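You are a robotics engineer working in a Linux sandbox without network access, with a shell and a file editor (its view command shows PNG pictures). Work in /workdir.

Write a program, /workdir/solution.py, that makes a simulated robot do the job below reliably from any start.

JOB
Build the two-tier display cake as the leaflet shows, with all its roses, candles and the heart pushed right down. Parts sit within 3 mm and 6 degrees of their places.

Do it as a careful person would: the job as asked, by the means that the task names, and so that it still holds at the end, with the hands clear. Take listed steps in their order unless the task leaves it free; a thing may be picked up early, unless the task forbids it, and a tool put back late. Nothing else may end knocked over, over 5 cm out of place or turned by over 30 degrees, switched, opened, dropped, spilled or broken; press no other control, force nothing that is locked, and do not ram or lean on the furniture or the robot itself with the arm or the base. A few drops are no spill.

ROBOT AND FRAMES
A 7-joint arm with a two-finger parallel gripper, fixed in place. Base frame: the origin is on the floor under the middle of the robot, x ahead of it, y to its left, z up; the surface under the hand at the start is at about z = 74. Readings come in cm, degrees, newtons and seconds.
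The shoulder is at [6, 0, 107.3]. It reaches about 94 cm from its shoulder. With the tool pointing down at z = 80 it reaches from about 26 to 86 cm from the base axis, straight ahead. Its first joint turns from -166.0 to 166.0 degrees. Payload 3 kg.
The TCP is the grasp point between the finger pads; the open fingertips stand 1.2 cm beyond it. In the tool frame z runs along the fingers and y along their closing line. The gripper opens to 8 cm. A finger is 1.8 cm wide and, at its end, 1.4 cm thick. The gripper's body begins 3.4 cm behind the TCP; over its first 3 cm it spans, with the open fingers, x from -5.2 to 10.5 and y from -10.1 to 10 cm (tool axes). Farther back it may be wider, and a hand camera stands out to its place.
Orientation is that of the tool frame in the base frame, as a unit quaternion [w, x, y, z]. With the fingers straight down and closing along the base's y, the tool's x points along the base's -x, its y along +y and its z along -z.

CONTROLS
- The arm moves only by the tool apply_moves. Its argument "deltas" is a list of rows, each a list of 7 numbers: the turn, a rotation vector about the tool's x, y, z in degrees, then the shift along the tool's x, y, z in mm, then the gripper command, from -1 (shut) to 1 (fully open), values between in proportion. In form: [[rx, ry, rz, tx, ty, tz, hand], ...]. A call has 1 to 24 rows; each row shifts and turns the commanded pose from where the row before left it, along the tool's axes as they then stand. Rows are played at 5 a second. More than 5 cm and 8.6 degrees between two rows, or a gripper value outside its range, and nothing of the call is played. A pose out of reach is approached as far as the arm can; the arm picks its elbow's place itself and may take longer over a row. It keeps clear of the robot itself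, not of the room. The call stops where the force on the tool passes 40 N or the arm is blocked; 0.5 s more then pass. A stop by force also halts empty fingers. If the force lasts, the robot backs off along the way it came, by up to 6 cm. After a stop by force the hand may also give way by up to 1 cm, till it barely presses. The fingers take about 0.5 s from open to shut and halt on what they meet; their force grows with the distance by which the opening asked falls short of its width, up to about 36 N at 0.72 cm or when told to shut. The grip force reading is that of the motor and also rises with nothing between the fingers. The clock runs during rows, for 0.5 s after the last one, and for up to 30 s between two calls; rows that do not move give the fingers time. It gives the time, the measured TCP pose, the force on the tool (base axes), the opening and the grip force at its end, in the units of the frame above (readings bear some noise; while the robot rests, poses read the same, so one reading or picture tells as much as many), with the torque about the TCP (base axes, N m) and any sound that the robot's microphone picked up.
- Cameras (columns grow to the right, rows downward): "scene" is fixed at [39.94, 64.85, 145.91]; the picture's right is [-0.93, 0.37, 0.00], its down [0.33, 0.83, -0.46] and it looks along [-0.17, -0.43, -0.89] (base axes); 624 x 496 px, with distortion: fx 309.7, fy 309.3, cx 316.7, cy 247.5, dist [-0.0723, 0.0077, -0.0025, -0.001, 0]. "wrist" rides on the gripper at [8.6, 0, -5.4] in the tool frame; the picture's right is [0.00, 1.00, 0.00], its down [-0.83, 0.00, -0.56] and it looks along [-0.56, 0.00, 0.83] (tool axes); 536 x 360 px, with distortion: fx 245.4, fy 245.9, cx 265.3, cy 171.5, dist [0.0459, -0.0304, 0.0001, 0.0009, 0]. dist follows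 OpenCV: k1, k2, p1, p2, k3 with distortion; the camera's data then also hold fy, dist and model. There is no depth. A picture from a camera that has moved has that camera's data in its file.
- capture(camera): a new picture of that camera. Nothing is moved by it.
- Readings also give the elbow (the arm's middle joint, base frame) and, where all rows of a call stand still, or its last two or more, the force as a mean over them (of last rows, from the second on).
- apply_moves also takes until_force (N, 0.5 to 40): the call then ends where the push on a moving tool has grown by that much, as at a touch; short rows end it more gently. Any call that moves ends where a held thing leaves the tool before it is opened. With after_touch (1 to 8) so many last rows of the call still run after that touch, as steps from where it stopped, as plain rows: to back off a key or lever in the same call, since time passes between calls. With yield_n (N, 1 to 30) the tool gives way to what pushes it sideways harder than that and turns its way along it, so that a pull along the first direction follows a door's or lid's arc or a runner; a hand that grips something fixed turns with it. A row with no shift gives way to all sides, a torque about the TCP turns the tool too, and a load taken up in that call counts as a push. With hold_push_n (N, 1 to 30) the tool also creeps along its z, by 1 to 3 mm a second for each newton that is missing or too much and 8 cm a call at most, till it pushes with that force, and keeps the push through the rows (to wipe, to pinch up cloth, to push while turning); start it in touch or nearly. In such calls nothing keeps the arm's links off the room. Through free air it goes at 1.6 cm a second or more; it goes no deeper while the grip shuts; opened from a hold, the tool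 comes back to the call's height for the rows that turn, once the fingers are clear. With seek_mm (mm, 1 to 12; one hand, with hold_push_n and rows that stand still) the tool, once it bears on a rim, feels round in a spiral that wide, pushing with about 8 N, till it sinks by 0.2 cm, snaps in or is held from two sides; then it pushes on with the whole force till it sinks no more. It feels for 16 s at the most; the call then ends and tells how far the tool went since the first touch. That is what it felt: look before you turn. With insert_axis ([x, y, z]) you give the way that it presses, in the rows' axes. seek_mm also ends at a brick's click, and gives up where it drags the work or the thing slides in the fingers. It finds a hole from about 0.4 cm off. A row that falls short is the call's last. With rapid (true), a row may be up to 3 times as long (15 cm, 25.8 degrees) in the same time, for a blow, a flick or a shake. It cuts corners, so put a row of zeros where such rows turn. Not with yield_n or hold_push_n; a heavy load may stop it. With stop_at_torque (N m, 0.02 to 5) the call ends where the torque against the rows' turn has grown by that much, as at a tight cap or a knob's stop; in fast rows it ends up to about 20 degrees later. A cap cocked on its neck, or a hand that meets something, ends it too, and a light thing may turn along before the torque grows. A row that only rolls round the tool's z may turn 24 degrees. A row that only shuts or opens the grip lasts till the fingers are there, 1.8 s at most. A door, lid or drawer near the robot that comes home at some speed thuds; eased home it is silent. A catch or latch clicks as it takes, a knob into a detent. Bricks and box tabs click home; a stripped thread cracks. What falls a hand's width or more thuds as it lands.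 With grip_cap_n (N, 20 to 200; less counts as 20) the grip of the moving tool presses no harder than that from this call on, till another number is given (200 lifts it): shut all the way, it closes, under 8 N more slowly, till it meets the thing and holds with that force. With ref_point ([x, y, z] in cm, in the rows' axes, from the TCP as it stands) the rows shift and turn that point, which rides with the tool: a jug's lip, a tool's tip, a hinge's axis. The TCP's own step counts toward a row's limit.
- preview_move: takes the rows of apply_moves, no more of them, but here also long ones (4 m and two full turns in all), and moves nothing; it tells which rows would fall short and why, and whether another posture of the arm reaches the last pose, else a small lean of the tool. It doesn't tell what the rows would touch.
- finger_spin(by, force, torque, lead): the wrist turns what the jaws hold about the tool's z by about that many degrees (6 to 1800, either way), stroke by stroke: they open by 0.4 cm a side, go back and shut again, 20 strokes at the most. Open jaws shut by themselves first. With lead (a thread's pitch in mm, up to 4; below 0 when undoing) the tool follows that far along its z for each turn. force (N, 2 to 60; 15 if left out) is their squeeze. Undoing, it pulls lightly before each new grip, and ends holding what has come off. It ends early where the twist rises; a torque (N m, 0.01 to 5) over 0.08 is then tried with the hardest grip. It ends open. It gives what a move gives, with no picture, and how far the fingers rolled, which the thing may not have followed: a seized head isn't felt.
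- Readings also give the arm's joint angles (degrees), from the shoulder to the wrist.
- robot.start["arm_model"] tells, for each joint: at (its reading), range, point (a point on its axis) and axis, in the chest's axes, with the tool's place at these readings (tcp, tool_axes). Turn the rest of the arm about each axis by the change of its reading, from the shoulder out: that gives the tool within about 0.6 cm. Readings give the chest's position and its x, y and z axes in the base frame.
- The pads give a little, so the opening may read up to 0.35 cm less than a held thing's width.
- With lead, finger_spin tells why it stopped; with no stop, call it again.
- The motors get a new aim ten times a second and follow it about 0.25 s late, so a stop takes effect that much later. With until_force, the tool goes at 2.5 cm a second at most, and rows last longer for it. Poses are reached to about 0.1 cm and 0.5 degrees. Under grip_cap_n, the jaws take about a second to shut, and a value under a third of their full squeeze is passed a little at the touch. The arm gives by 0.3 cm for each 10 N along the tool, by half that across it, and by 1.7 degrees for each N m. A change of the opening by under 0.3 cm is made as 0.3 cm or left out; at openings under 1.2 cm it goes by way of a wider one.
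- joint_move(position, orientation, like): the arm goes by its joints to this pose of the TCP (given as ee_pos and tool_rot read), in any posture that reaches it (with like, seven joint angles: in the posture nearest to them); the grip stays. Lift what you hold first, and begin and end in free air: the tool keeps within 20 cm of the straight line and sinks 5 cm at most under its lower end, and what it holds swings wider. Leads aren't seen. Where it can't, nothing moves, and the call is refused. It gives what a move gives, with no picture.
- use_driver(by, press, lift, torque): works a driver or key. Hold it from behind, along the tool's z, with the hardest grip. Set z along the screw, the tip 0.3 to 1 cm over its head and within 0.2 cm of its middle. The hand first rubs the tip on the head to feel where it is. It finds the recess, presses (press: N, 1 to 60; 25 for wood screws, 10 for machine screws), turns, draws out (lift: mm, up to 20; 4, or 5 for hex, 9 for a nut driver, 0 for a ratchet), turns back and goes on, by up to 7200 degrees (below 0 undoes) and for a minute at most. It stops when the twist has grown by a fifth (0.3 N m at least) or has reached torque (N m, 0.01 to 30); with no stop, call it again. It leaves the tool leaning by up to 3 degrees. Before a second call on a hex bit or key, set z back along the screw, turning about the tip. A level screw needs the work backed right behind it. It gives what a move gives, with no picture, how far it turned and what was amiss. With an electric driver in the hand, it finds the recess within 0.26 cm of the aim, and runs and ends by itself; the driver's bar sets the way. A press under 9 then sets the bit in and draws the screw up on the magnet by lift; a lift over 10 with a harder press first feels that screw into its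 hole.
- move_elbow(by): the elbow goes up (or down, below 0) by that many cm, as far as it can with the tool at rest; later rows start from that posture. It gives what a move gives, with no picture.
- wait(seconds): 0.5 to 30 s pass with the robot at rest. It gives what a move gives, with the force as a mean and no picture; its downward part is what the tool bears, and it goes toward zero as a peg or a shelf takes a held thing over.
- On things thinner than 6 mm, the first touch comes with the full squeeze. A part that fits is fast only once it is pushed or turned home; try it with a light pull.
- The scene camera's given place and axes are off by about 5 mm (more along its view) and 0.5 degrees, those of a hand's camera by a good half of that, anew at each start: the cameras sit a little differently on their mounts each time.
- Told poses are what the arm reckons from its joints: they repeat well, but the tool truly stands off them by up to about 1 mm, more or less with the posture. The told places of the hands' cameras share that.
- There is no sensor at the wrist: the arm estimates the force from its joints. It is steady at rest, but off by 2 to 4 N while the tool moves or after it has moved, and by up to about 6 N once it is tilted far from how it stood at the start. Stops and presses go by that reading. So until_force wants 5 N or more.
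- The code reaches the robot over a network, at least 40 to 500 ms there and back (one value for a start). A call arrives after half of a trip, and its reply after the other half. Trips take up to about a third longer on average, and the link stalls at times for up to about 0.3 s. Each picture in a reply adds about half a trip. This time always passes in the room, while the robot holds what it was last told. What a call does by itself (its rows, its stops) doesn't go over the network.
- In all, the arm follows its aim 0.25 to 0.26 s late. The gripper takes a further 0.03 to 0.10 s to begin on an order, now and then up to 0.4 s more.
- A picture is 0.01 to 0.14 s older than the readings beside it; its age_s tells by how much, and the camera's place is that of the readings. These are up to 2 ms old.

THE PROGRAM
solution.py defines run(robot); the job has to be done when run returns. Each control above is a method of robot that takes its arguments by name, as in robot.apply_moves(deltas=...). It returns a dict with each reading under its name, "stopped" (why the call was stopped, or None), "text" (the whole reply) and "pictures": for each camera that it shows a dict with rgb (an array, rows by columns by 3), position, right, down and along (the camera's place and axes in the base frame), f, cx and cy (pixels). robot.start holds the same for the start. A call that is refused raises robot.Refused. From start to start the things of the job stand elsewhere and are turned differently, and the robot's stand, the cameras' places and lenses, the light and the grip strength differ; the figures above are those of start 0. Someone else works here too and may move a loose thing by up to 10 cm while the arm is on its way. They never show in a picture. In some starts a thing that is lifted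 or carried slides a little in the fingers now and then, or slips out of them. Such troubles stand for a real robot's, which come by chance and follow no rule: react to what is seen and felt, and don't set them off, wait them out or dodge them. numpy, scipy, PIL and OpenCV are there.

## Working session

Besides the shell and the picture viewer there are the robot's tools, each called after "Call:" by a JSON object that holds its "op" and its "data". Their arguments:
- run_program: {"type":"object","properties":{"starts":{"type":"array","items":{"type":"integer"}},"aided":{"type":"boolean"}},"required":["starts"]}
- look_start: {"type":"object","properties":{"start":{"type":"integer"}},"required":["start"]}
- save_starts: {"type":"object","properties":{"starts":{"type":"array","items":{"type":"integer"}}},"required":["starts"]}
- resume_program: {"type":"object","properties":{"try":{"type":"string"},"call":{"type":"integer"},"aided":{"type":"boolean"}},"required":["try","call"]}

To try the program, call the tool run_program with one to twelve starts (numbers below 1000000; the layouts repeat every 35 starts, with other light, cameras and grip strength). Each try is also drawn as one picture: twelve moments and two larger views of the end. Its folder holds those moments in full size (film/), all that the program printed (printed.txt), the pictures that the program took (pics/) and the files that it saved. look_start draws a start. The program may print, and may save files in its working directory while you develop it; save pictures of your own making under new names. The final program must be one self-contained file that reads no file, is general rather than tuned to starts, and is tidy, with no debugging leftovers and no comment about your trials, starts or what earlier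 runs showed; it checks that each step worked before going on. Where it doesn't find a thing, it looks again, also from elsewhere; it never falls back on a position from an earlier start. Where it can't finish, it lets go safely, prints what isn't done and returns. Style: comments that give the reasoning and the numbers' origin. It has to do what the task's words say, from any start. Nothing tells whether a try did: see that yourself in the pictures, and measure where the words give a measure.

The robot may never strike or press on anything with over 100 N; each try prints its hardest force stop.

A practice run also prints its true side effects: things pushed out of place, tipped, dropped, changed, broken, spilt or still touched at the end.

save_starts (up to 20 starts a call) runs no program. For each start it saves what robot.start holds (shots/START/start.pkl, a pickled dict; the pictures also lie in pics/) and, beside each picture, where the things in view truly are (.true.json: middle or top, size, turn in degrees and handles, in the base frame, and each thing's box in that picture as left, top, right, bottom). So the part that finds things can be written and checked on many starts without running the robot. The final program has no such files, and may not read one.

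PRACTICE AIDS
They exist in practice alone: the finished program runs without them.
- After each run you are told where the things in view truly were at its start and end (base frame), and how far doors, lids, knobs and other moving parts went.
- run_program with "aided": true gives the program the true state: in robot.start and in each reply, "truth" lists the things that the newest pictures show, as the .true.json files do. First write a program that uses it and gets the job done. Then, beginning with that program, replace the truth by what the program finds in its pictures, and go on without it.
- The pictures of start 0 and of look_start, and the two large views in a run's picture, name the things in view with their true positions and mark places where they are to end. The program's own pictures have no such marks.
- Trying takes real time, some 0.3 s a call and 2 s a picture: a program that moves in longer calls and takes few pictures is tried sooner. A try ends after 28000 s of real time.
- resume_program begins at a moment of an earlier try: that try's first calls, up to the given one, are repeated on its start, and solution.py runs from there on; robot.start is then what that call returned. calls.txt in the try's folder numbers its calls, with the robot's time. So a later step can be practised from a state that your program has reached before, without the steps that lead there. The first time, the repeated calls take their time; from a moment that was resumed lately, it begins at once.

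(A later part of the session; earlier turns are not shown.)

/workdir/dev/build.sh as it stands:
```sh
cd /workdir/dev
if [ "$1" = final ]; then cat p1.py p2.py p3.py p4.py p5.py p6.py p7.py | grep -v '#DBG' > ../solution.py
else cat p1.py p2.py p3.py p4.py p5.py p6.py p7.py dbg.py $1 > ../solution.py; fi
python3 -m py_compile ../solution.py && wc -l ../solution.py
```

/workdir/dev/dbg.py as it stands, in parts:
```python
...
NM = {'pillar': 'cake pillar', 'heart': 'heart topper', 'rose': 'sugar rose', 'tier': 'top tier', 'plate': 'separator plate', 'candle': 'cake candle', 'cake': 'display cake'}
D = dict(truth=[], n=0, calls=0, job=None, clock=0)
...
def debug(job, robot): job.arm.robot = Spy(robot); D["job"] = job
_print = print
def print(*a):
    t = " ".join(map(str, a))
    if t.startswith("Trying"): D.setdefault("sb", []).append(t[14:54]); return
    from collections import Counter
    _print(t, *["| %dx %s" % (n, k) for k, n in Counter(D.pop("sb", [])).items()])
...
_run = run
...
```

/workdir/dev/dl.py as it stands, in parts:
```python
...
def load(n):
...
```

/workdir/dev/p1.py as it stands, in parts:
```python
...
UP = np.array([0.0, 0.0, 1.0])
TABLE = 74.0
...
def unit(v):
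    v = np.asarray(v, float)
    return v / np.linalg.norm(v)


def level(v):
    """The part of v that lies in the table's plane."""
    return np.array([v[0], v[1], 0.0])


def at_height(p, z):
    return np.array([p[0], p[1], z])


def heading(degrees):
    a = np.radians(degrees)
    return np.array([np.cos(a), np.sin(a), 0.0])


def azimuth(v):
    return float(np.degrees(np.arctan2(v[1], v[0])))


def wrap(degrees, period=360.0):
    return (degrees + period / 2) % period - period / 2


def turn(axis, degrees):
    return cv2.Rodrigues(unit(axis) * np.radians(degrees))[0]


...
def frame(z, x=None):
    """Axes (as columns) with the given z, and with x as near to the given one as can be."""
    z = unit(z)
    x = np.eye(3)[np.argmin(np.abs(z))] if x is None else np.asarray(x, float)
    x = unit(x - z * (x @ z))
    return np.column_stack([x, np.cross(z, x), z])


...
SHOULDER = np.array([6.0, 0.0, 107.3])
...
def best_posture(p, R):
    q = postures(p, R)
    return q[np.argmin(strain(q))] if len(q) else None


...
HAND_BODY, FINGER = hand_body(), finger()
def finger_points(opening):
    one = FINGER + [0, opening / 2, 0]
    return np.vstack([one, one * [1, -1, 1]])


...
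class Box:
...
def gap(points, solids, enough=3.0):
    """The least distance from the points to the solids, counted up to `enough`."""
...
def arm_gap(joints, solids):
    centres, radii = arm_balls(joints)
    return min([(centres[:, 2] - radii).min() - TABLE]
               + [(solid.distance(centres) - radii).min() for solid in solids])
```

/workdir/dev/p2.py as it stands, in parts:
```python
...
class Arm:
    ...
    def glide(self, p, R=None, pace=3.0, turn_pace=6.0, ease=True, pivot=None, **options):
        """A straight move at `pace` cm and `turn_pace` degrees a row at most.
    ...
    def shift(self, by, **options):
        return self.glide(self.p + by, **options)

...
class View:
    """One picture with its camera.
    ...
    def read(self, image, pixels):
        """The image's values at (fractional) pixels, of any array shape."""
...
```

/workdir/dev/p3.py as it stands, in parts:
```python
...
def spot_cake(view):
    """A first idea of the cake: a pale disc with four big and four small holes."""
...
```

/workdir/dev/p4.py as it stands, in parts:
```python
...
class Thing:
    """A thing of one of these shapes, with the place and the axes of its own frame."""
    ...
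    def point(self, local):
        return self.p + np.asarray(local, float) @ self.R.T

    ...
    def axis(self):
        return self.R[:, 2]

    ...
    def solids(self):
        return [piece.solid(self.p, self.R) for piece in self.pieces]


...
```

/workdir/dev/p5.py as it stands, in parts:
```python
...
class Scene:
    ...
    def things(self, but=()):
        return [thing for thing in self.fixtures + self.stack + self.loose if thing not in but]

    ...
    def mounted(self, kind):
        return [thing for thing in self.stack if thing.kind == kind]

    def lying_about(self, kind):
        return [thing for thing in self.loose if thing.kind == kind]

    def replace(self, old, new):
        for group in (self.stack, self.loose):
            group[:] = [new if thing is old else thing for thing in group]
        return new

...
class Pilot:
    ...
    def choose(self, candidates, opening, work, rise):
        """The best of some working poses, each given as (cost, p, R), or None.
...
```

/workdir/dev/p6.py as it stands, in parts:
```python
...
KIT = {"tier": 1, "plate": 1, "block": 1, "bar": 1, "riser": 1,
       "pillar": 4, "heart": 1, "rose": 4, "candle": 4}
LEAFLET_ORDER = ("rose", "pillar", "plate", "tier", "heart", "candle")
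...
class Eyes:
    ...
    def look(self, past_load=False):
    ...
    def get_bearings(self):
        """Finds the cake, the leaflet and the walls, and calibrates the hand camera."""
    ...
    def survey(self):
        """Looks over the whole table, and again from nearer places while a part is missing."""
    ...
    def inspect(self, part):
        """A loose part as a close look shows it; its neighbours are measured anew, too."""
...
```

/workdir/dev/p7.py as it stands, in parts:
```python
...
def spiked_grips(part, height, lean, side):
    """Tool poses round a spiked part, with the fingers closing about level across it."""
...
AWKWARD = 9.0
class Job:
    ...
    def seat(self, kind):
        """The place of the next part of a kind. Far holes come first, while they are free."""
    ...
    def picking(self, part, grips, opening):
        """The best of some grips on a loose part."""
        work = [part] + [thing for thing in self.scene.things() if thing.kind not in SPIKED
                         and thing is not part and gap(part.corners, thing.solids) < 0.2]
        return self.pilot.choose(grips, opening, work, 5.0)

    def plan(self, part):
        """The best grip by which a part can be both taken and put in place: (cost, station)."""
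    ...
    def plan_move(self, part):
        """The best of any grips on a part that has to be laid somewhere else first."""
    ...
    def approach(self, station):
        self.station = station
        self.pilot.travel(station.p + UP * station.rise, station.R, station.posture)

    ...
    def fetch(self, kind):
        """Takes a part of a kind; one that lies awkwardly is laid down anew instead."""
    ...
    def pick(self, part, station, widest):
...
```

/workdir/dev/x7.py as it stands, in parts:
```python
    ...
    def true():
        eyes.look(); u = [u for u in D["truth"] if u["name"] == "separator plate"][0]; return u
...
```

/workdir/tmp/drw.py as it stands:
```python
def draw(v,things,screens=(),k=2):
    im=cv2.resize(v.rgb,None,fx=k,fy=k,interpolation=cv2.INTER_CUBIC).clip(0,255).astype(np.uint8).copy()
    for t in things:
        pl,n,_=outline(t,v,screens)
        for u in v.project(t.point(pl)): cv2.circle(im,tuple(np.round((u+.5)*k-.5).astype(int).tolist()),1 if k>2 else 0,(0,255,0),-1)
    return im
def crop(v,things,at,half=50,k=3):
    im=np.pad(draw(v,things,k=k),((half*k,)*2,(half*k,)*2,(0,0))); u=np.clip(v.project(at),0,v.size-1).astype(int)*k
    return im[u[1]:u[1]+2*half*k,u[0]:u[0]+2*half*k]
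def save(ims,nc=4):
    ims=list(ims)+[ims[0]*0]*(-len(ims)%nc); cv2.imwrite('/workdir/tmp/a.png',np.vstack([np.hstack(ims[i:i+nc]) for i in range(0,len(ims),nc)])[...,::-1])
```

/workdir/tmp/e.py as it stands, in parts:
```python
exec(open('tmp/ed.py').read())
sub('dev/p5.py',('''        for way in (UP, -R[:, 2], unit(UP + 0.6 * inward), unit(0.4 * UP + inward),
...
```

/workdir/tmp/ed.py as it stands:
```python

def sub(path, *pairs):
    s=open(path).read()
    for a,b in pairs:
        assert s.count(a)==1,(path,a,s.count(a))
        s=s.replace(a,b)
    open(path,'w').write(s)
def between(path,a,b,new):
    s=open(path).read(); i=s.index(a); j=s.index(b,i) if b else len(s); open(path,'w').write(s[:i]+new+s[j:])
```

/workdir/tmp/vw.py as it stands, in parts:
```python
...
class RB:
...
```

View /workdir/tmp/a.png

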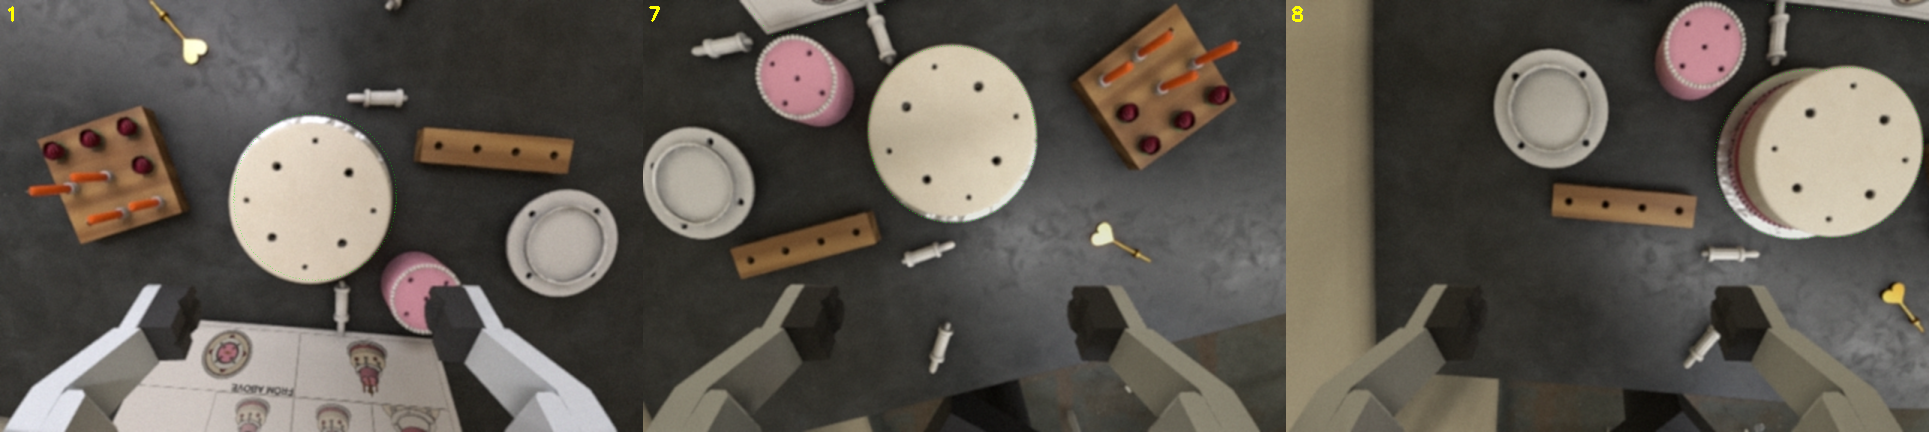

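```bash
cd /workdir; cat tmp/aw2.py | head -40; cat dev/lay.py; ls shots | tr '\n' ' '; ls tmp/*.pkl; sed -n '/^# The arm.s geometry/,$p' dev/p1.py | head -5; grep -n "^def \|^class \|^[A-Z_, ]* = " dev/p1.py | cut -c1-140
```

```text
__name__='x'
exec(open('/workdir/tmp/off.py').read())
def worst(job,part,p,R,w):
    sc=job.scene; B=HAND_BODY@R.T+p; F=finger_points(w)@R.T+p; o=[]
    for t in sc.things():
        o.append((gap(B,t.solids),'B'+t.kind[:4]))
        if t is not part: o.append((gap(F,t.solids),'F'+t.kind[:4]))
    o.append((B[:,2].min()-74,'Btab')); return min(o)
for n,xy in eval(sys.argv[1]):
    job=offline(n); sc=job.scene; c=sc.cake; part=min(sc.loose,key=lambda t:np.linalg.norm((c.R.T@(t.middle-c.p))[:2]-xy))
    if part.kind=='heart':
        for k in ('plate','tier'): sc.stack.append(job.seat(k))
        sc.loose=[u for u in sc.loose if u.kind not in('plate','tier','pillar','rose')]
    else: sc.loose=[u for u in sc.loose if u.kind!='rose']
    along=unit(level(part.axis)); across=np.cross(UP,along); out=[]
    for h,d in (((1.2,1),(2.7,2.2),(5,1.7),(7.2,2.2),(7.95,.8)) if part.kind=='pillar' else ((1.2,.5),(4.7,.5),(8.4,3.5))):
      for skew in (0,10,-10,20,-20,30,-30,45,-45,60,-60,90):
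        if skew==90 and h!=5: continue
        w=(d+.9+1.8*np.sin(np.radians(abs(skew))))/np.cos(np.radians(skew)) if skew<90 else 5.9
        if w>8: continue
        best=(-9,'reach')
        for side in (1,-1):
          for lean in range(-24,61,6):
            R=frame(-UP,side*np.cross(turn(UP,skew)@across,UP))@turn([0,1,0],lean); p=part.point(UP*h)-R[:,2]*(1.2-(.45 if skew<90 else -.62)); p=p+UP*max(0,74.14-(finger_points(w)@R[2]+p[2]).min())
            q=best_posture(p,R)
            if q is None: continue
            g=min(worst(job,part,p,R,w),(arm_gap(q,sc.solids())-.2,'arm'))
            if g[0]>best[0]: best=(g[0],g[1],lean)
        out.append((best[0],'h%.1f s%d %.2f %s'%(h,skew,best[0],best[1:])))
    print('      ',n,xy,' | '.join(o[1] for o in sorted(out,reverse=True)[:5]).replace("'",""))
import json,numpy as np
def truth(n):
    T={}
    for cam in('scene','wrist'):
        d=json.load(open(f'/workdir/shots/{n}/pics/000_{cam}.true.json'))
        for t in (d if isinstance(d,list) else d['things']): T[(t['name'],tuple(t['centre']))]=t
    return list(T.values())
if __name__=='__main__':
    d=json.load(open('/workdir/shots/0/pics/000_scene.true.json')); print({k:(v if k!='things' else '') for k,v in d.items()})
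    for n in range(35):
        T=truth(n); c=[t for t in T if t['name']=='display cake'][0]; a=np.radians(c['yaw']); C=np.array(c['centre'][:2])
        M=np.array([[np.cos(a),np.sin(a)],[-np.sin(a),np.cos(a)]])
        f=lambda t:'(%.0f,%.0f|%d)'%(*(M@(np.array(t['centre'][:2])-C)),(t['yaw']-c['yaw']+180)%360-180)
        g=lambda nm:' '.join(f(t) for t in T if t['name']==nm)
        print(n,'yaw',c['yaw'],'sh(%.0f,%.0f)'%tuple(M@(np.array([6,0])-C)),'tier',g('top tier'),'pl',g('separator plate'),'H',g('heart topper'),'P',g('cake pillar'))
0 1 10 11 12 13 14 15 16 17 18 19 2 20 21 22 23 24 25 26 27 28 29 3 30 31 32 33 34 4 5 6 7 8 9 11:UP = np.array([0.0, 0.0, 1.0])
12:TABLE = 74.0
19:def unit(v):
24:def level(v):
29:def at_height(p, z):
33:def heading(degrees):
38:def azimuth(v):
42:def wrap(degrees, period=360.0):
46:def turn(axis, degrees):
50:def turn_vector(R):
54:def turn_by(vector):
58:def angle_of(R):
62:def angle_between(a, b):
66:def swing(a, b):
74:def frame(z, x=None):
86:SHOULDER = np.array([6.0, 0.0, 107.3])
87:UPPER_ARM = np.array([8.25, 0.0, 31.6])
88:FOREARM = np.array([-8.25, 0.0, 38.4])
89:WRIST_TO_TCP = np.array([-8.8, 0.0, 20.7])
91:RANGES = np.array([[-164, 164], [-99, 99], [-164, 164], [36, 174], [-164, 164], [-33, 179],
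95:def about_z(a):
96:    R = np.zeros(np.shape(a) + (3, 3))
104:def about_y(a):
105:    R = np.zeros(np.shape(a) + (3, 3))
113:def chain(joints):
128:def forward(joints):
132:def follow(joints, p, R):
141:        J = np.hstack([np.cross(axes, now - points), 30 * axes]).T
146:def postures(p, R):
182:def strain(q):
189:def best_posture(p, R):
198:def box_skin(xs, ys, zs, step):
207:def hand_body():
220:def finger():
229:CAMERA_PLACE = np.array([8.6, 0.0, -5.4])
230:CAMERA_AXES = np.column_stack([[0, 1, 0], [-0.8275, 0, -0.5613], [-0.5613, 0, 0.8275]])
231:CAMERA_BLOCK = CAMERA_AXES[:, [1, 0, 2]]
232:HAND_BODY, FINGER = hand_body(), finger()
235:def finger_points(opening):
240:def arm_balls(joints):
250:class Can:
266:class Box:
275:def gap(points, solids, enough=3.0):
286:def arm_gap(joints, solids):ls: cannot access 'tmp/*.pkl': No such file or directory
```

```bash
cd /workdir; sed -n '84,93p;146,289p' dev/p1.py; sed -n '/^SHAPES/,/^class Thing/p' dev/p4.py | cut -c1-200; python3 - <<'E'
import json
d=json.load(open('/workdir/shots/7/pics/000_scene.true.json')); T=d if isinstance(d,list) else d['things']
for t in T[:1]+T[-5:]: print({k:v for k,v in t.items() if k!='box'})
E
```

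```text
# --------------------------------------------------------------------------------------

SHOULDER = np.array([6.0, 0.0, 107.3])
UPPER_ARM = np.array([8.25, 0.0, 31.6])
FOREARM = np.array([-8.25, 0.0, 38.4])
WRIST_TO_TCP = np.array([-8.8, 0.0, 20.7])
# Joint 4 reads 27 degrees with the arm stretched; 36 keeps it off that singular posture.
RANGES = np.array([[-164, 164], [-99, 99], [-164, 164], [36, 174], [-164, 164], [-33, 179],
                   [-209, 119]], float)

def postures(p, R):
    """All postures that reach a tool pose, in closed form for each 3 degrees of joint 7."""
    q7 = np.radians(np.arange(RANGES[6, 0], RANGES[6, 1], 3.0))
    last = R @ about_z(-q7)
    to_shoulder = np.einsum("nji,nj->ni", last, SHOULDER - p + last @ WRIST_TO_TCP)
    a, b = np.linalg.norm(UPPER_ARM), np.linalg.norm(FOREARM)
    cosine = ((to_shoulder ** 2).sum(1) - a * a - b * b) / (2 * a * b)
    stretched = np.arctan2(UPPER_ARM[0], UPPER_ARM[2]) - np.arctan2(FOREARM[0], FOREARM[2])
    q4 = np.arccos(np.clip(cosine, -1, 1)) + stretched
    in_forearm = -(FOREARM + about_y(-q4) @ UPPER_ARM)
    ratio = in_forearm[:, 2] / np.hypot(to_shoulder[:, 0], to_shoulder[:, 2])
    wrist = p - last @ WRIST_TO_TCP - SHOULDER
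    # The wrist keeps 20 cm from the robot's own column.
    ok = ((np.abs(cosine) < 1) & (np.abs(ratio) < 1)
          & (np.linalg.norm(np.maximum(wrist, [-np.inf, -np.inf, 0]), axis=1) > 20))
    if not ok.any():
        return np.empty((0, 7))
    q7, last, to_shoulder, q4, in_forearm, ratio = (
        v[ok] for v in (q7, last, to_shoulder, q4, in_forearm, ratio))
    found = []
    for sign in (1, -1):
        q6 = sign * np.arccos(ratio) - np.arctan2(to_shoulder[:, 0], to_shoulder[:, 2])
        w = np.einsum("nij,nj->ni", about_y(q6), to_shoulder)
        q5 = np.arctan2(0, in_forearm[:, 0]) - np.arctan2(w[:, 1], w[:, 0])
        upper = last @ about_y(-q6) @ about_z(-q5) @ about_y(-q4)
        for side in (1, -1):
            found.append(np.column_stack([
                np.arctan2(side * upper[:, 1, 2], side * upper[:, 0, 2]),
                side * np.arccos(np.clip(upper[:, 2, 2], -1, 1)),
                np.arctan2(side * upper[:, 2, 1], -side * upper[:, 2, 0]), q4, q5, q6, q7]))
    middle = RANGES.mean(1)
    q = wrap(np.degrees(np.vstack(found)) - middle) + middle
    facing = np.abs(wrap(q[:, 0] - azimuth(p - SHOULDER))) < 75
    return q[((q > RANGES[:, 0]) & (q < RANGES[:, 1])).all(1) & facing]


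def strain(q):
    """How awkward a posture is: near a joint's end, elbow swung out, leaning back."""
    margin = np.minimum(q - RANGES[:, 0] + [0, 0, 0, 12, 0, 0, 0], RANGES[:, 1] - q)
    return ((np.maximum(0, 25 - margin) ** 2).sum(-1) / 100 + (q[..., 2] / 50) ** 2
            + (q[..., 4] / 110) ** 2 + (np.maximum(0, -25 - q[..., 1]) / 15) ** 2)


def best_posture(p, R):
    q = postures(p, R)
    return q[np.argmin(strain(q))] if len(q) else None


# --------------------------------------------------------------------------------------
# Room for the hand: points on the robot against simple solids
# --------------------------------------------------------------------------------------

def box_skin(xs, ys, zs, step):
    """Points on the faces of a box."""
    axes = [np.linspace(lo, hi, int(np.ceil((hi - lo) / step)) + 1) for lo, hi in (xs, ys, zs)]
    grid = np.stack(np.meshgrid(*axes, indexing="ij"), -1)
    outer = np.ones(grid.shape[:3], bool)
    outer[1:-1, 1:-1, 1:-1] = False
    return grid[outer]


def hand_body():
    """The gripper's body in the tool frame, as measured on its pictures and by touch."""
    body = box_skin((-2.2, 2.2), (-9.2, 9.2), (-10.5, -3.4), 0.8)
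    back = -3.4 - body[:, 2]
    body[:, 0] *= 1 + back / 17
    body[:, 1] *= 1 + 0.1 * np.minimum(back / 1.5, 1)
    camera = box_skin((-1.3, 1.3), (-2.1, 2.1), (-2.4, 0.1), 0.8) @ CAMERA_BLOCK.T + CAMERA_PLACE
    bracket = np.linspace([8.5, 0, -7], [3, 0, -10], 8)
    return np.vstack([body, camera, bracket + [0, 1, 0], bracket - [0, 1, 0],
                      box_skin((-5.2, -2.5), (-2.1, 2.1), (-9.2, -4.6), 0.8),
                      box_skin((-3.6, 3.6), (-9, 9), (-17, -10.5), 1.8)])


def finger():
    """One finger, y counted outward from its pad: 1.4 thick at the tip, 2.4 farther back."""
    points = box_skin((-0.9, 0.9), (0, 1.35), (-3.4, 1.2), 0.46)
    back = np.clip((-0.3 - points[:, 2]) / 1.7, 0, 1)
    points[:, 0] *= 1 + 0.17 * back
    points[:, 1] *= 1 + 0.78 * back
    return points


CAMERA_PLACE = np.array([8.6, 0.0, -5.4])
CAMERA_AXES = np.column_stack([[0, 1, 0], [-0.8275, 0, -0.5613], [-0.5613, 0, 0.8275]])
CAMERA_BLOCK = CAMERA_AXES[:, [1, 0, 2]]
HAND_BODY, FINGER = hand_body(), finger()


def finger_points(opening):
    one = FINGER + [0, opening / 2, 0]
    return np.vstack([one, one * [1, -1, 1]])


def arm_balls(joints):
    """Centres and radii of balls that cover the wrist, the forearm and the elbow."""
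    axes, points, p, R = chain(joints)
    elbow, wrist, across = points[3], points[4], axes[5]
    centres = [p - R[:, 2] * back for back in (14.5, 19, 24.5)]
    centres += [(centres[1] + wrist) / 2, wrist, wrist + 7 * across, wrist - 7 * across]
    centres += [wrist + (elbow - wrist) * t for t in (0.2, 0.4, 0.6, 0.8, 1.0)]
    return np.array(centres), np.array([4.8, 5, 5.5, 5.5, 6, 5.5, 5.5, 9, 8, 7, 8, 10])


class Can:
    """A cylinder from one end's middle to the other's."""

    def __init__(self, a, b, radius):
        self.centre, self.axis = (a + b) / 2, unit(b - a)
        self.half, self.radius = np.linalg.norm(b - a) / 2, radius

    def distance(self, points):
        d = points - self.centre
        along = d @ self.axis
        out = np.sqrt(np.maximum((d * d).sum(-1) - along ** 2, 0)) - self.radius
        over = np.abs(along) - self.half
        return (np.hypot(np.maximum(out, 0), np.maximum(over, 0))
                + np.minimum(np.maximum(out, over), 0))


class Box:
    def __init__(self, centre, axes, size):
        self.centre, self.axes, self.half = centre, axes, np.asarray(size, float) / 2

    def distance(self, points):
        d = np.abs((points - self.centre) @ self.axes) - self.half
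        return np.linalg.norm(np.maximum(d, 0), axis=-1) + np.minimum(d.max(-1), 0)


def gap(points, solids, enough=3.0):
    """The least distance from the points to the solids, counted up to `enough`."""
    middle = (points.min(0) + points.max(0)) / 2
    spread = np.sqrt(((points - middle) ** 2).sum(1).max())
    least = enough
    for solid in solids:
        if solid.distance(middle) - spread < least:
            least = min(least, solid.distance(points).min())
    return least


def arm_gap(joints, solids):
    centres, radii = arm_balls(joints)
    return min([(centres[:, 2] - radii).min() - TABLE]
               + [(solid.distance(centres) - radii).min() for solid in solids])
SHAPES = {
    "rose": [Turned("red", (2.8, 1.16), (3.3, 1.3), (3.8, 1.19), (4.1, 0.88)),
             Turned("green", (2.4, 0.85), (2.75, 1.26), (2.8, 1.26)),
             Turned("white", (0, 0.05), (0.47, 0.27), (2.4, 0.27))],
    "pillar": [Turned("white", (3.17, 0.85), (6.72, 0.85)),
               Turned("white", (0.04, 0.3), (0.45, 0.5), (2.45, 0.5)),
               Turned("white", (2.45, 1.1), (2.97, 1.1), (3.17, 0.85)),
               Turned("white", (6.72, 0.85), (6.97, 1.1), (7.48, 1.1)),
               Turned("white", (7.48, 0.4), (8.15, 0.4), (8.36, 0.25))],
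    "candle": [Turned("orange", (3.5, 0.55), (8.4, 0.55), (8.73, 0.3)),
               Turned("white", (2.6, 0.76), (3.5, 0.76)),
               Turned("white", (0, 0.05), (0.38, 0.24), (2.6, 0.24))],
    "heart": [heart_half(1), heart_half(-1),
              Turned("gold", (2.75, 0.23), (6.9, 0.23)),
              Turned("gold", (2.4, 0.67), (2.75, 0.67)),
              Turned("gold", (0, 0.05), (0.4, 0.21), (2.4, 0.21))],
    "plate": [Turned("white", (0, 7.5), (0.4, 7.5)), Turned("white", (0.4, 5.5), (1.2, 5.5))],
    "tier": [Turned("pink", (5.4, 4.3), (5.9, 4.3)), Turned("pale", (0, 5), (5, 5), (5.3, 4.85)),
             Turned("pale", (5.35, 4.78), (5.6, 4.87), (5.85, 4.72))],
    "cake": [Turned("white", (1.2, 9.9), (8.2, 9.9)), Turned("white", (0, 11.8), (1.2, 11.8))],
    "block": [brick("wood", 15, 15, 3)],
    "bar": [brick("wood", 20, 4.5, 3)],
    "riser": [Turned("wood", (0, 3.5), (3, 3.5))],
    "leaflet": [brick("white", 42, 0.4, 29.7)]}


class Thing:
{'name': 'cake pillar', 'centre': [49.1, 76.2, 75.1], 'size': [2.2, 2.2, 8.3], 'yaw': 40.0, 'tilt': 90, 'foot_top_z': [74.0, 76.2]}
{'name': 'cake candle', 'centre': [73.0, 22.6, 78.9], 'size': [1.5, 1.5, 8.7], 'yaw': -23.0, 'tilt': 0, 'foot_top_z': [74.6, 83.3]}
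{'name': 'cake candle', 'centre': [77.8, 20.6, 78.9], 'size': [1.5, 1.5, 8.7], 'yaw': -23.0, 'tilt': 0, 'foot_top_z': [74.6, 83.3]}
{'name': 'cake candle', 'centre': [70.2, 29.4, 78.9], 'size': [1.5, 1.5, 8.7], 'yaw': -23.0, 'tilt': 0, 'foot_top_z': [74.6, 83.3]}
{'name': 'cake candle', 'centre': [75.0, 27.4, 78.9], 'size': [1.5, 1.5, 8.7], 'yaw': -23.0, 'tilt': 0, 'foot_top_z': [74.6, 83.3]}
{'name': 'display cake', 'centre': [54.2, 42.9, 78.1], 'size': [23.6, 23.6, 8.2], 'yaw': -45.0, 'tilt': 0, 'foot_top_z': [74.0, 82.2]}
```

```bash
cd /workdir; grep -h "leaflet (" runs/035_start*/log.txt | sed 's/.*leaflet//' ; cat > tmp/lay2.py <<'E'
exec(open('/workdir/tmp/vw.py').read().split("if __name__")[0])
import json
def truth(n):
    T={}
    for cam in('scene','wrist'):
        d=json.load(open(f'/workdir/shots/{n}/pics/000_{cam}.true.json'))
        for t in (d if isinstance(d,list) else d['things']): T[(t['name'],tuple(t['centre']))]=t
    return list(T.values())
KN={v:k for k,v in NM.items()}; KN.update({'pillar block':'bar','decoration block':'block'})
MID={"rose": 2.1, "pillar": 4.15, "candle": 4.35, "heart": 4.75, "tier": 2.75, "plate": 0.6,'cake':4.1,'bar':1.5,'block':1.5}
def layout(n):
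    j=Job(RB); sc=j.scene; T=truth(n)
    for t in T:
        k=KN.get(t['name'])
        if not k: continue
        R=turn(UP,t['yaw'])
        if t.get('tilt',0)>20: R=R@turn([1,0,0],t['tilt'])
        th=Thing(k,np.array(t['centre'])-R[:,2]*MID[k],R)
        if k=='cake': sc.stack=[th]
        else: sc.loose.append(th)
    c=sc.cake
    sc.loose+=[Thing('riser',at_height(p.p,TABLE)) for p in sc.lying_about('plate')]
    sc.fixtures=[Thing('leaflet',c.point([0,20.4,0]),c.R@turn([1,0,0],-27))]
    sc.walls=[Box(c.p-c.R[:,0]*108,c.R,(100,500,500))]
    return j
def loc(j,t): c=j.scene.cake; return '(%.0f,%.0f|%d r%.0f)'%(*(c.R.T@(t.middle-c.p))[:2],wrap(azimuth(t.axis)-c.yaw),np.linalg.norm(level(t.middle-SHOULDER)))
def play(n,cb=None):
    j=layout(n); sc=j.scene; out=[]
    miss={k:KIT[k]-len(sc.lying_about(k)) for k in KIT if KIT[k]-len(sc.lying_about(k))}
    for k in LEAFLET_ORDER:
        while sc.lying_about(k):
            ps=sc.lying_about(k); cs=[j.plan(p)[0] for p in ps]; i=int(np.argmin(cs))
            if cs[i]>AWKWARD:
                ms=[j.plan_move(p)[0] for p in ps]; i=int(np.argmin(np.minimum(cs,np.add(ms,AWKWARD)))); out.append('%s%s %.0f/%.1f'%(k,loc(j,ps[i]),cs[i],ms[i]))
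                if cb and min(cs[i],ms[i])>3: out.append(cb(j,ps[i]))
            sc.loose.remove(ps[i]); sc.stack.append(j.seat(k))
        while len(sc.mounted(k))<KIT[k]: sc.stack.append(j.seat(k))
    return '%d %s %s'%(n,miss or '',' '.join(out))
if __name__=='__main__':
    from multiprocessing import Pool
    with Pool(8) as P:
        for r in P.imap(play,eval(sys.argv[1])): print(r,flush=True)
E
nproc; grep -h "" /dev/null; python3 - <<'E'
import json
for n in (0,7):
  d=json.load(open(f'/workdir/shots/{n}/pics/000_scene.true.json')); T=d if isinstance(d,list) else d['things']; print({t['name'] for t in T}); print([t for t in T if 'block' in t['name']][:2])
E
time OMP_NUM_THREADS=1 python3 tmp/lay2.py "range(35)"
```

```text
 (array([ 0.34, 20.25,  0.  ]), 28.718248978957583)
 (array([ 0.08, 20.58,  0.  ]), 28.055697877967926)
 (array([-0.14, 19.97,  0.  ]), 26.998410290154734)
 (array([-0.47, 20.67,  0.  ]), 28.684185365748775)
 (array([-0.84, 20.45,  0.  ]), 27.115553479953384)
 (array([-0.22, 20.47,  0.  ]), 27.001429252064533)
2
{'cake pillar', 'cake candle', 'separator plate', 'display cake', 'sugar rose', 'top tier', 'heart topper'}
[]
{'cake pillar', 'cake candle', 'separator plate', 'display cake', 'sugar rose', 'top tier', 'heart topper'}
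[]
0 {'block': 1, 'bar': 1} pillar(-18,-0|-57 r72) inf/2.3 pillar(3,-15|175 r54) inf/2.3
1 {'block': 1, 'bar': 1} pillar(-6,17|40 r75) inf/4.0 pillar(4,15|-149 r74) inf/inf
2 {'block': 1, 'bar': 1} multiprocessing.pool.RemoteTraceback: 
"""
Traceback (most recent call last):
  File "/workdir/tmp/lay2.py", line 28, in play
    j=layout(n); sc=j.scene; out=[]
  File "/workdir/tmp/lay2.py", line 21, in layout
    c=sc.cake
      ^^^^^^^
  File "<string>", line 1054, in cake
IndexError: list index out of range
"""

The above exception was the direct cause of the following exception:

Traceback (most recent call last):
  File "/workdir/tmp/lay2.py", line 42, in <module>
    for r in P.imap(play,eval(sys.argv[1])): print(r,flush=True)
             ~~~~~~^^^^^^^^^^^^^^^^^^^^^^^^
IndexError: list index out of range

real	4m0.500s
user	7m57.264s
sys	0m0.168s
```

```bash
cd /workdir; python3 - <<'E'
exec(open('tmp/ed.py').read())
sub('tmp/lay2.py',('''    c=sc.cake
    sc.loose+=[Thing('riser\'''','''    if not sc.stack: return None
    c=sc.cake
    st=[t for t in sc.loose if t.kind in('rose','candle') and t.axis[2]>.9 and t.p[2]>74.4]
    if st and not sc.lying_about('block'):
        Rb=st[0].R; P=np.array([t.p@Rb for t in st]); m=(P.min(0)+P.max(0))/2; sc.loose.append(Thing('block',at_height(Rb@m,TABLE),Rb))
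    sc.loose+=[Thing('riser\''''))
between('tmp/lay2.py','def play','if __name__','''def stage(j,k):
    sc=j.scene
    for kk in LEAFLET_ORDER[:LEAFLET_ORDER.index(k)]:
        while len(sc.mounted(kk))<KIT[kk]: sc.stack.append(j.seat(kk))
        sc.loose=[t for t in sc.loose if t.kind!=kk]
def play(n):
    j=layout(n); out=[]
    if not j: return '%d no cake'%n
    sc=j.scene
    miss={k:KIT[k]-len(sc.lying_about(k)) for k in KIT if KIT[k]-len(sc.lying_about(k)) and k!='bar'}
    for k in ('rose','pillar','heart'):
        stage(j,k)
        for p in sc.lying_about(k):
            if k=='rose' and p.p[2]>74.4 and p.axis[2]>.9: continue
            m=j.plan_move(p)[0]
            if m>4: out.append('%s%s %.1f/%.1f'%(k,loc(j,p),m,j.plan(p)[0]))
    return '%d %s %s'%(n,miss or '',' '.join(out))
''')
sub('tmp/lay2.py',('Pool(8)','Pool(2)'))
E
time OMP_NUM_THREADS=1 python3 tmp/lay2.py "range(35)" | awk 'NF>1'
```

```text
1  pillar(4,15|-149 r74) inf/inf
3 no cake
4 no cake
5 no cake
6 no cake
7  pillar(-27,20|-5 r88) inf/inf pillar(-6,16|-86 r80) inf/inf
8 no cake
9 no cake
10 no cake
11 no cake
12 no cake
13 no cake
14 no cake
15 no cake
16 no cake
17 no cake
19 no cake
20  pillar(-25,21|-156 r82) 4.4/4.4
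21 no cake
22  pillar(-3,16|-167 r74) inf/inf
23 no cake
24 no cake
25  pillar(2,16|59 r74) inf/inf
26 no cake
27  pillar(-2,16|-106 r80) inf/inf
28 no cake
29 no cake
31 no cake
33 no cake
34 no cake
real	0m19.929s
user	0m37.194s
sys	0m0.082s
```

```bash
cd /workdir; python3 - <<'E'
import json,pickle,glob
d=json.load(open(f'/workdir/shots/5/pics/000_scene.true.json')); print(type(d), d.keys() if isinstance(d,dict) else '')
for k,v in d.items():
    if k!='things': print(k,str(v)[:600])
print(glob.glob('/workdir/shots/5/*'), glob.glob('/workdir/shots/5/pics/*'))
E
ls runs | sed 's/.*start//' | sort -n | uniq | tr '\n' ' '; grep -ln "cake" tmp/*.py | tr '\n' ' '
```

```text
<class 'dict'> dict_keys(['time_s', 'things'])
time_s 0.0
['/workdir/shots/5/start.pkl', '/workdir/shots/5/pics'] ['/workdir/shots/5/pics/000_wrist.true.json', '/workdir/shots/5/pics/000_scene.png', '/workdir/shots/5/pics/000_wrist.json', '/workdir/shots/5/pics/000_scene.json', '/workdir/shots/5/pics/000_scene.true.json', '/workdir/shots/5/pics/000_wrist.png']
0 1 2 3 4 5 6 7 8 9 10 11 13 14 16 17 22 23 27 33 tmp/acc.py tmp/acc2.py tmp/aw.py tmp/aw2.py tmp/c1.py tmp/e.py tmp/lay2.py tmp/off.py tmp/s1.py tmp/s2.py tmp/t.py tmp/w.py 
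```

```bash
cd /workdir; python3 - <<'E'
exec(open('tmp/ed.py').read())
sub('tmp/lay2.py',('''    if not sc.stack: return None
''','''    if not sc.stack:
        S=pickle.load(open(f'/workdir/shots/{n}/start.pkl','rb')); sp,score=max((spot_cake(View(S['pictures'][c])) for c in('scene','wrist')),key=lambda f:f[1])
        if score<5.5: return None
        sc.stack=[Thing('cake',at_height(sp[0],TABLE),sc.lying_about('tier')[0].R)]
'''))
E
time OMP_NUM_THREADS=1 python3 tmp/lay2.py "range(35)" | awk 'NF>1'
```

```text
1  pillar(4,15|-149 r74) inf/inf
3  rose(39,10|118 r85) 6.5/inf
4  pillar(-8,16|-151 r69) inf/inf
5  pillar(-27,24|-71 r86) inf/inf heart(32,17|-23 r88) inf/inf
7  pillar(-27,20|-5 r88) inf/inf pillar(-6,16|-86 r80) inf/inf
15  pillar(5,15|-1 r81) inf/inf
16  pillar(-6,16|112 r81) inf/inf
17  pillar(-17,3|20 r70) inf/inf
20  pillar(-25,21|-156 r82) 4.4/4.4
22  pillar(-3,16|-167 r74) inf/inf
23  pillar(-2,16|115 r73) inf/inf
24  heart(8,16|10 r74) inf/inf
25  pillar(2,16|59 r74) inf/inf
27  pillar(-2,16|-106 r80) inf/inf
34  heart(20,11|43 r84) inf/inf
real	1m0.998s
user	1m57.733s
sys	0m1.197s
```

```bash
cd /workdir; cat > tmp/tipmap.py <<'E'
exec(open('/workdir/tmp/lay2.py').read().split("if __name__")[0])
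def best(j,P,ext=0,opens=(0,8),h=1.2):
    sc=j.scene; S=[s for t in sc.things() if t.kind not in('pillar','heart') or t in sc.stack for s in t.solids]+sc.walls; out=[]
    for w in opens:
      F=finger_points(w)
      for yaw in range(0,360,15):
        for lean in (-20,-10,0,8,16,24,35,46):
          for roll in (0,12,-12,22,-22):
            R=frame(-UP,heading(yaw))@turn([0,1,0],lean)@turn([1,0,0],roll)
            for side in ((1,-1) if w else (0,)):
              if side*R[2,1]>0.01: continue
              p=at_height(P,TABLE+h+(0.5 if not ext else 0))-R@[0,side*4.7,1.2+ext]
              B=HAND_BODY@R.T+p; g=min(gap(B[::3],S),B[:,2].min()-TABLE)
              if g>0: out.append((g,w,yaw,lean,roll,p,R))
    b=-1
    for g,w,yaw,lean,roll,p,R in sorted(out,key=lambda o:-o[0]):
        if g<=b: break
        q=best_posture(p,R)
        if q is not None: b=max(b,min(g,arm_gap(q,S)-.2))
    return b
def go(a):
    n,k,pts=a; j=layout(n); stage(j,k); c=j.scene.cake
    return '%d '%n+' '.join('%s %.1f/%.1f'%(xy,best(j,c.point([*xy,0])),best(j,c.point([*xy,0]),6.0,(0,),.3)) for xy in pts)
if __name__=='__main__':
    from multiprocessing import Pool
    with Pool(2) as P:
        for r in P.imap(go,[(1,'pillar',[(0,14),(0,16),(0,18),(4,15)]),(7,'pillar',[(0,16),(-4,16),(-9,16),(-27,22.5)]),(27,'pillar',[(0,14),(0,16),(0,18),(-5,16)]),(5,'pillar',[(-27,27),(-24,24),(-27,20)]),(5,'heart',[(34,19),(30,20)]),(34,'heart',[(22,13),(18,14)]),(24,'heart',[(4,16),(8,18)]),(17,'pillar',[(-17,3)])]): print(r,flush=True)
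E
time OMP_NUM_THREADS=1 python3 tmp/tipmap.py
```

```text
Traceback (most recent call last):
  File "/workdir/tmp/tipmap.py", line 1, in <module>
    exec(open('/workdir/tmp/lay2.py').read().split("if __name__")[0])
    ~~~~^^^^^^^^^^^^^^^^^^^^^^^^^^^^^^^^^^^^^^^^^^^^^^^^^^^^^^^^^^^^^
  File "<string>", line 1
    exec(open('/workdir/tmp/vw.py').read().split("
                                                 ^
SyntaxError: unterminated string literal (detected at line 1)

real	0m0.036s
user	0m0.025s
sys	0m0.007s
```

```bash
cd /workdir; sed -i '1s/.*/exec(open("\/workdir\/tmp\/lay2.py").read().split("\\nif __name__")[0])/' tmp/tipmap.py; time OMP_NUM_THREADS=1 python3 tmp/tipmap.py
```

```text
1 (0, 14) 1.7/3.0 (0, 16) 1.1/3.0 (0, 18) 0.6/2.3 (4, 15) 2.1/3.0
7 (0, 16) 0.3/2.2 (-4, 16) 0.7/2.5 (-9, 16) 1.6/3.0 (-27, 22.5) -0.2/3.0
27 (0, 14) 0.4/3.0 (0, 16) 0.3/2.2 (0, 18) 0.5/2.0 (-5, 16) 1.0/3.0
5 (-27, 27) 0.4/3.0 (-24, 24) 0.4/3.0 (-27, 20) 2.4/3.0
5 (34, 19) -1.0/3.0 (30, 20) -0.3/3.0
34 (22, 13) 1.9/2.2 (18, 14) 0.9/3.0
24 (4, 16) 0.6/2.6 (8, 18) 0.6/3.0
17 (-17, 3) 2.7/3.0
real	0m25.104s
user	0m48.075s
sys	0m0.386s
```

```bash
cd /workdir; cat > dev/x8.py <<'E'

def run(robot):
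    job = Job(robot); debug(job, robot); arm, scene, eyes, pilot = job.arm, job.scene, job.eyes, job.pilot
    eyes.get_bearings(); eyes.survey(); job.fetch("candle")
    def push(part, h, off, way, length, name):
        ax = unit(level(part.axis)); ac = np.cross(UP, ax)
        a = at_height(part.point(UP * h) + ac * off, TABLE + 0.3); d = turn(UP, way) @ ax
        poses = [(0, a - R @ scene.held.p, R) for y in range(0, 360, 20) for R in [frame(-UP, heading(y))]]
        st = pilot.choose(poses, 1.1, [part], 4.0)
        job.approach(st); arm.glide(st.p, st.R, pace=0.5, until_force=8); arm.shift(d * length, pace=0.3, ease=False); f = arm.force
        arm.shift(-d * 0.5, pace=0.3); arm.shift(4 * UP, pace=1); eyes.look()
        u = min((u for u in D["truth"] if u["name"] == NM[part.kind]), key=lambda u: np.linalg.norm(u["centre"] - part.middle))
        R = turn(UP, u["yaw"]) @ turn([1, 0, 0], u["tilt"]); m = {"pillar": 4.15, "heart": 4.75}[part.kind]
        new = Thing(part.kind, u["centre"] - m * R[:, 2], R); mv = new.point(UP * m) - part.point(UP * m)
        _print(name, "along %.1f across %.1f turn %.0f" % (mv @ ax, mv @ ac, wrap(azimuth(new.axis) - azimuth(part.axis))))
        return scene.replace(part, new)
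    roomy = lambda k: max(scene.lying_about(k), key=lambda t: gap(t.corners, scene.solids([t]), 20))
    P = eyes.inspect(roomy("pillar"))
    for name, *a in (("mid", 4.6, -1.8, 90, 4), ("mid back", 4.6, 1.8, -90, 4), ("spike", 1.0, -1.4, 90, 4), ("spike back", 1.0, 1.4, -90, 4), ("pocket", 1.5, 0.9, 0, 5), ("pocket back", 8.4, 0.8, 180, 5),
                     ("obl45", 4.2, -1.8, 45, 5), ("obl back", 5.5, 1.8, -135, 5), ("end", -0.8, 0, 0, 4)):
        P = push(P, *a, "P " + name)
    P = eyes.inspect(roomy("heart"))
    for name, *a in (("stem6", 6.2, -1.5, 90, 4), ("blade8", 8, 2.8, -90, 5), ("stem3", 3.5, -1.2, 90, 3), ("notch", 10.4, 0, 180, 5), ("shoulder", 5.5, 0.6, 0, 5), ("collar", 1.5, 0.5, 0, 4)):
        P = push(P, *a, "H " + name)
E
bash dev/build.sh x8.py; grep -n "def heart_half" -A8 dev/p4.py; grep -n "^class Thing" -A42 dev/p4.py | grep -n "def \|self\.[a-z]* =" | cut -c1-150
```

```text
2366 ../solution.py
37:def heart_half(side):
38-    lobe = [(side * 0.87 + 0.88 * x, 8.67 + 0.88 * z) for x, z, _ in map(heading, range(0, 360, 20))]
39-    return Angular("gold", np.array([(x, y, z) for x, z in lobe + [(0, 6.56)] for y in (-0.42, 0.42)]))
40-
41-
42-# Spiked parts have their origin at the spike's tip, the others in the middle of their foot.
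43-# The first piece has the colour that the thing is sought by.
44-SHAPES = {
45-    "rose": [Turned("red", (2.8, 1.16), (3.3, 1.3), (3.8, 1.19), (4.1, 0.88)),
4:73-    def __init__(self, kind, p, R=np.eye(3)):
6:75-        self.pieces = SHAPES[kind]
8:77-    def point(self, local):
11:80-    def moved(self, shift, R=np.eye(3), about=np.zeros(3)):
14:83-    def seen_from(self, p, R):
19:88-    def axis(self):
23:92-    def yaw(self):
27:96-    def bodies(self):
31:100-    def corners(self):
35:104-    def middle(self):
40:109-    def solids(self):
```

Call:
{"op": "run_program", "data": {"starts": [14], "aided": true}}

```text
start 14: the program crashed; ended at 39 s after 21 calls; force stops 0; side effects: none; picture: runs/036_start14/film.png
truly, at the start (base frame, cm): cake pillar middle [38.4, 58.8, 75.1], turned 73.0 degrees; sugar rose middle [55.0, 17.2, 76.7], turned -10.0 degrees; cake pillar middle [18.2, 44.2, 75.1], turned 51.0 degrees; sugar rose middle [60.1, 16.4, 76.7], turned -10.0 degrees; cake pillar middle [17.2, 54.2, 75.1], turned -143.0 degrees; sugar rose middle [65.2, 15.5, 76.7], turned -10.0 degrees; cake pillar middle [30.6, 39.0, 75.1], turned -34.0 degrees; sugar rose middle [55.8, 22.4, 76.7], turned -10.0 degrees; separator plate middle [36.8, 79.6, 77.6], turned -56.0 degrees; top tier middle [47.0, 66.5, 76.7], turned -45.0 degrees; heart topper middle [78.9, 30.3, 74.6], turned 2.0 degrees; cake candle middle [61.0, 21.5, 78.9], turned -10.0 degrees; cake candle middle [66.1, 20.6, 78.9], turned -10.0 degrees; cake candle middle [56.7, 27.5, 78.9], turned -10.0 degrees; cake candle middle [61.9, 26.6, 78.9], turned -10.0 degrees; pillar block middle [26.9, 57.3, 75.5], turned -45.0 degrees
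truly, at the end (base frame, cm): cake pillar middle [38.4, 58.8, 75.1], turned 73.0 degrees; sugar rose middle [55.0, 17.2, 76.7], turned -10.0 degrees; cake pillar middle [18.2, 44.2, 75.1], turned 51.0 degrees; sugar rose middle [60.1, 16.4, 76.7], turned -10.0 degrees; cake pillar middle [17.2, 54.2, 75.1], turned -143.0 degrees; sugar rose middle [65.2, 15.5, 76.7], turned -10.0 degrees; cake pillar middle [30.6, 39.0, 75.1], turned -34.0 degrees; sugar rose middle [55.8, 22.4, 76.7], turned -10.0 degrees; separator plate middle [36.8, 79.6, 77.6], turned -56.0 degrees; top tier middle [47.0, 66.5, 76.7], turned -45.0 degrees; heart topper middle [78.9, 30.3, 74.6], turned 2.0 degrees; cake candle middle [61.0, 21.5, 78.9], turned -10.0 degrees; cake candle middle [66.1, 20.6, 78.9], turned -10.0 degrees; cake candle middle [56.7, 27.5, 78.9], turned -10.0 degrees; cake candle middle [61.9, 26.6, 78.9], turned -10.0 degrees; decoration block middle [61.0, 21.5, 75.5], turned -10.0 degrees
Traceback (most recent call last):
  File "solution.py", line 2346, in run
    eyes.get_bearings(); eyes.survey(); job.fetch("candle")
                                        ~~~~~~~~~^^^^^^^^^^
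  File "solution.py", line 1958, in fetch
    costs = [min(self.plan(part)[0], 50) for part in parts]
                 ~~~~~~~~~^^^^^^
  File "solution.py", line 1930, in plan
    place = cost < best[0] and self.placing(part.seen_from(pick.p, pick.R))
                               ~~~~~~~~~~~~^^^^^^^^^^^^^^^^^^^^^^^^^^^^^^^^
  File "solution.py", line 1901, in placing
    seat, handling = self.seat(kind), HANDLING[kind]
                     ~~~~~~~~~^^^^^^
  File "solution.py", line 1888, in seat
    base = cake if kind in ("rose", "pillar") else scene.mounted("tier")[0]
                                                   ~~~~~~~~~~~~~~~~~~~~~^^^
IndexError: list index out of range
```

```bash
cd /workdir; python3 - <<'E'
exec(open('tmp/ed.py').read())
sub('dev/x8.py',('job.fetch("candle")','''c = eyes.inspect(scene.lying_about("candle")[0]); job.pick(c, job.picking(c, spiked_grips(c, 6.85, 0, 1), 2.3), 2)'''),('def run(robot):','def _run(robot):'))
E
bash dev/build.sh x8.py
```

```text
2366 ../solution.py
```

Call:
{"op": "run_program", "data": {"starts": [11], "aided": true}}

```text
start 11: the program ran to its end; ended at 148 s after 81 calls; force stops 0; side effects: dc candle2 is still touched; picture: runs/037_start11/film.png
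truly, at the start (base frame, cm): cake pillar middle [45.4, 25.0, 75.1], turned 93.0 degrees; sugar rose middle [65.2, -12.3, 76.7], turned -102.0 degrees; cake pillar middle [46.1, 40.0, 75.1], turned 64.0 degrees; sugar rose middle [64.1, -17.4, 76.7], turned -102.0 degrees; cake pillar middle [40.6, 1.3, 75.1], turned 127.0 degrees; sugar rose middle [63.1, -22.5, 76.7], turned -102.0 degrees; cake pillar middle [44.3, 12.9, 75.1], turned -98.0 degrees; sugar rose middle [70.3, -13.3, 76.7], turned -102.0 degrees; separator plate middle [68.8, 42.9, 77.6], turned -48.0 degrees; top tier middle [72.5, 24.8, 76.7], turned -101.0 degrees; heart topper middle [38.5, -5.3, 74.6], turned -89.0 degrees; cake candle middle [69.2, -18.4, 78.9], turned -102.0 degrees; cake candle middle [68.1, -23.5, 78.9], turned -102.0 degrees; cake candle middle [75.3, -14.4, 78.9], turned -102.0 degrees; cake candle middle [74.3, -19.5, 78.9], turned -102.0 degrees; pillar block middle [54.6, 31.5, 75.5], turned -90.0 degrees
truly, at the end (base frame, cm): cake pillar middle [45.4, 25.0, 75.1], turned 93.0 degrees; cake pillar middle [46.1, 40.0, 75.1], turned 64.0 degrees; cake pillar middle [42.5, -1.3, 75.1], turned -53.0 degrees; cake pillar middle [43.3, 5.7, 75.1], turned -89.0 degrees; sugar rose middle [70.3, -13.3, 76.7], turned -102.0 degrees; separator plate middle [68.8, 42.9, 77.6], turned -48.0 degrees; top tier middle [72.5, 24.8, 76.7], turned -101.0 degrees; heart topper middle [38.5, -5.3, 74.6], turned -89.0 degrees; cake candle middle [39.4, 5.1, 82.4], turned -43.0 degrees; display cake middle [63.6, 7.0, 78.1], turned -90.0 degrees; pillar block middle [54.6, 31.5, 75.5], turned -90.0 degrees; decoration block middle [69.2, -18.4, 75.5], turned -102.0 degrees
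P mid along -0.0 across 3.3 turn -180
P mid back along -0.0 across -3.3 turn -180
P spike along 0.2 across 2.3 turn -19
P spike back along 0.3 across -1.5 turn 31
P pocket along 3.8 across -0.9 turn -27
P pocket back along -3.7 across -1.2 turn 24
CRASH ['File "solution.py", line 1199, in travel', 'File "solution.py", line 1179, in route'] <run_path>.Setback: there is no free way to [43.  8. 85.]
```

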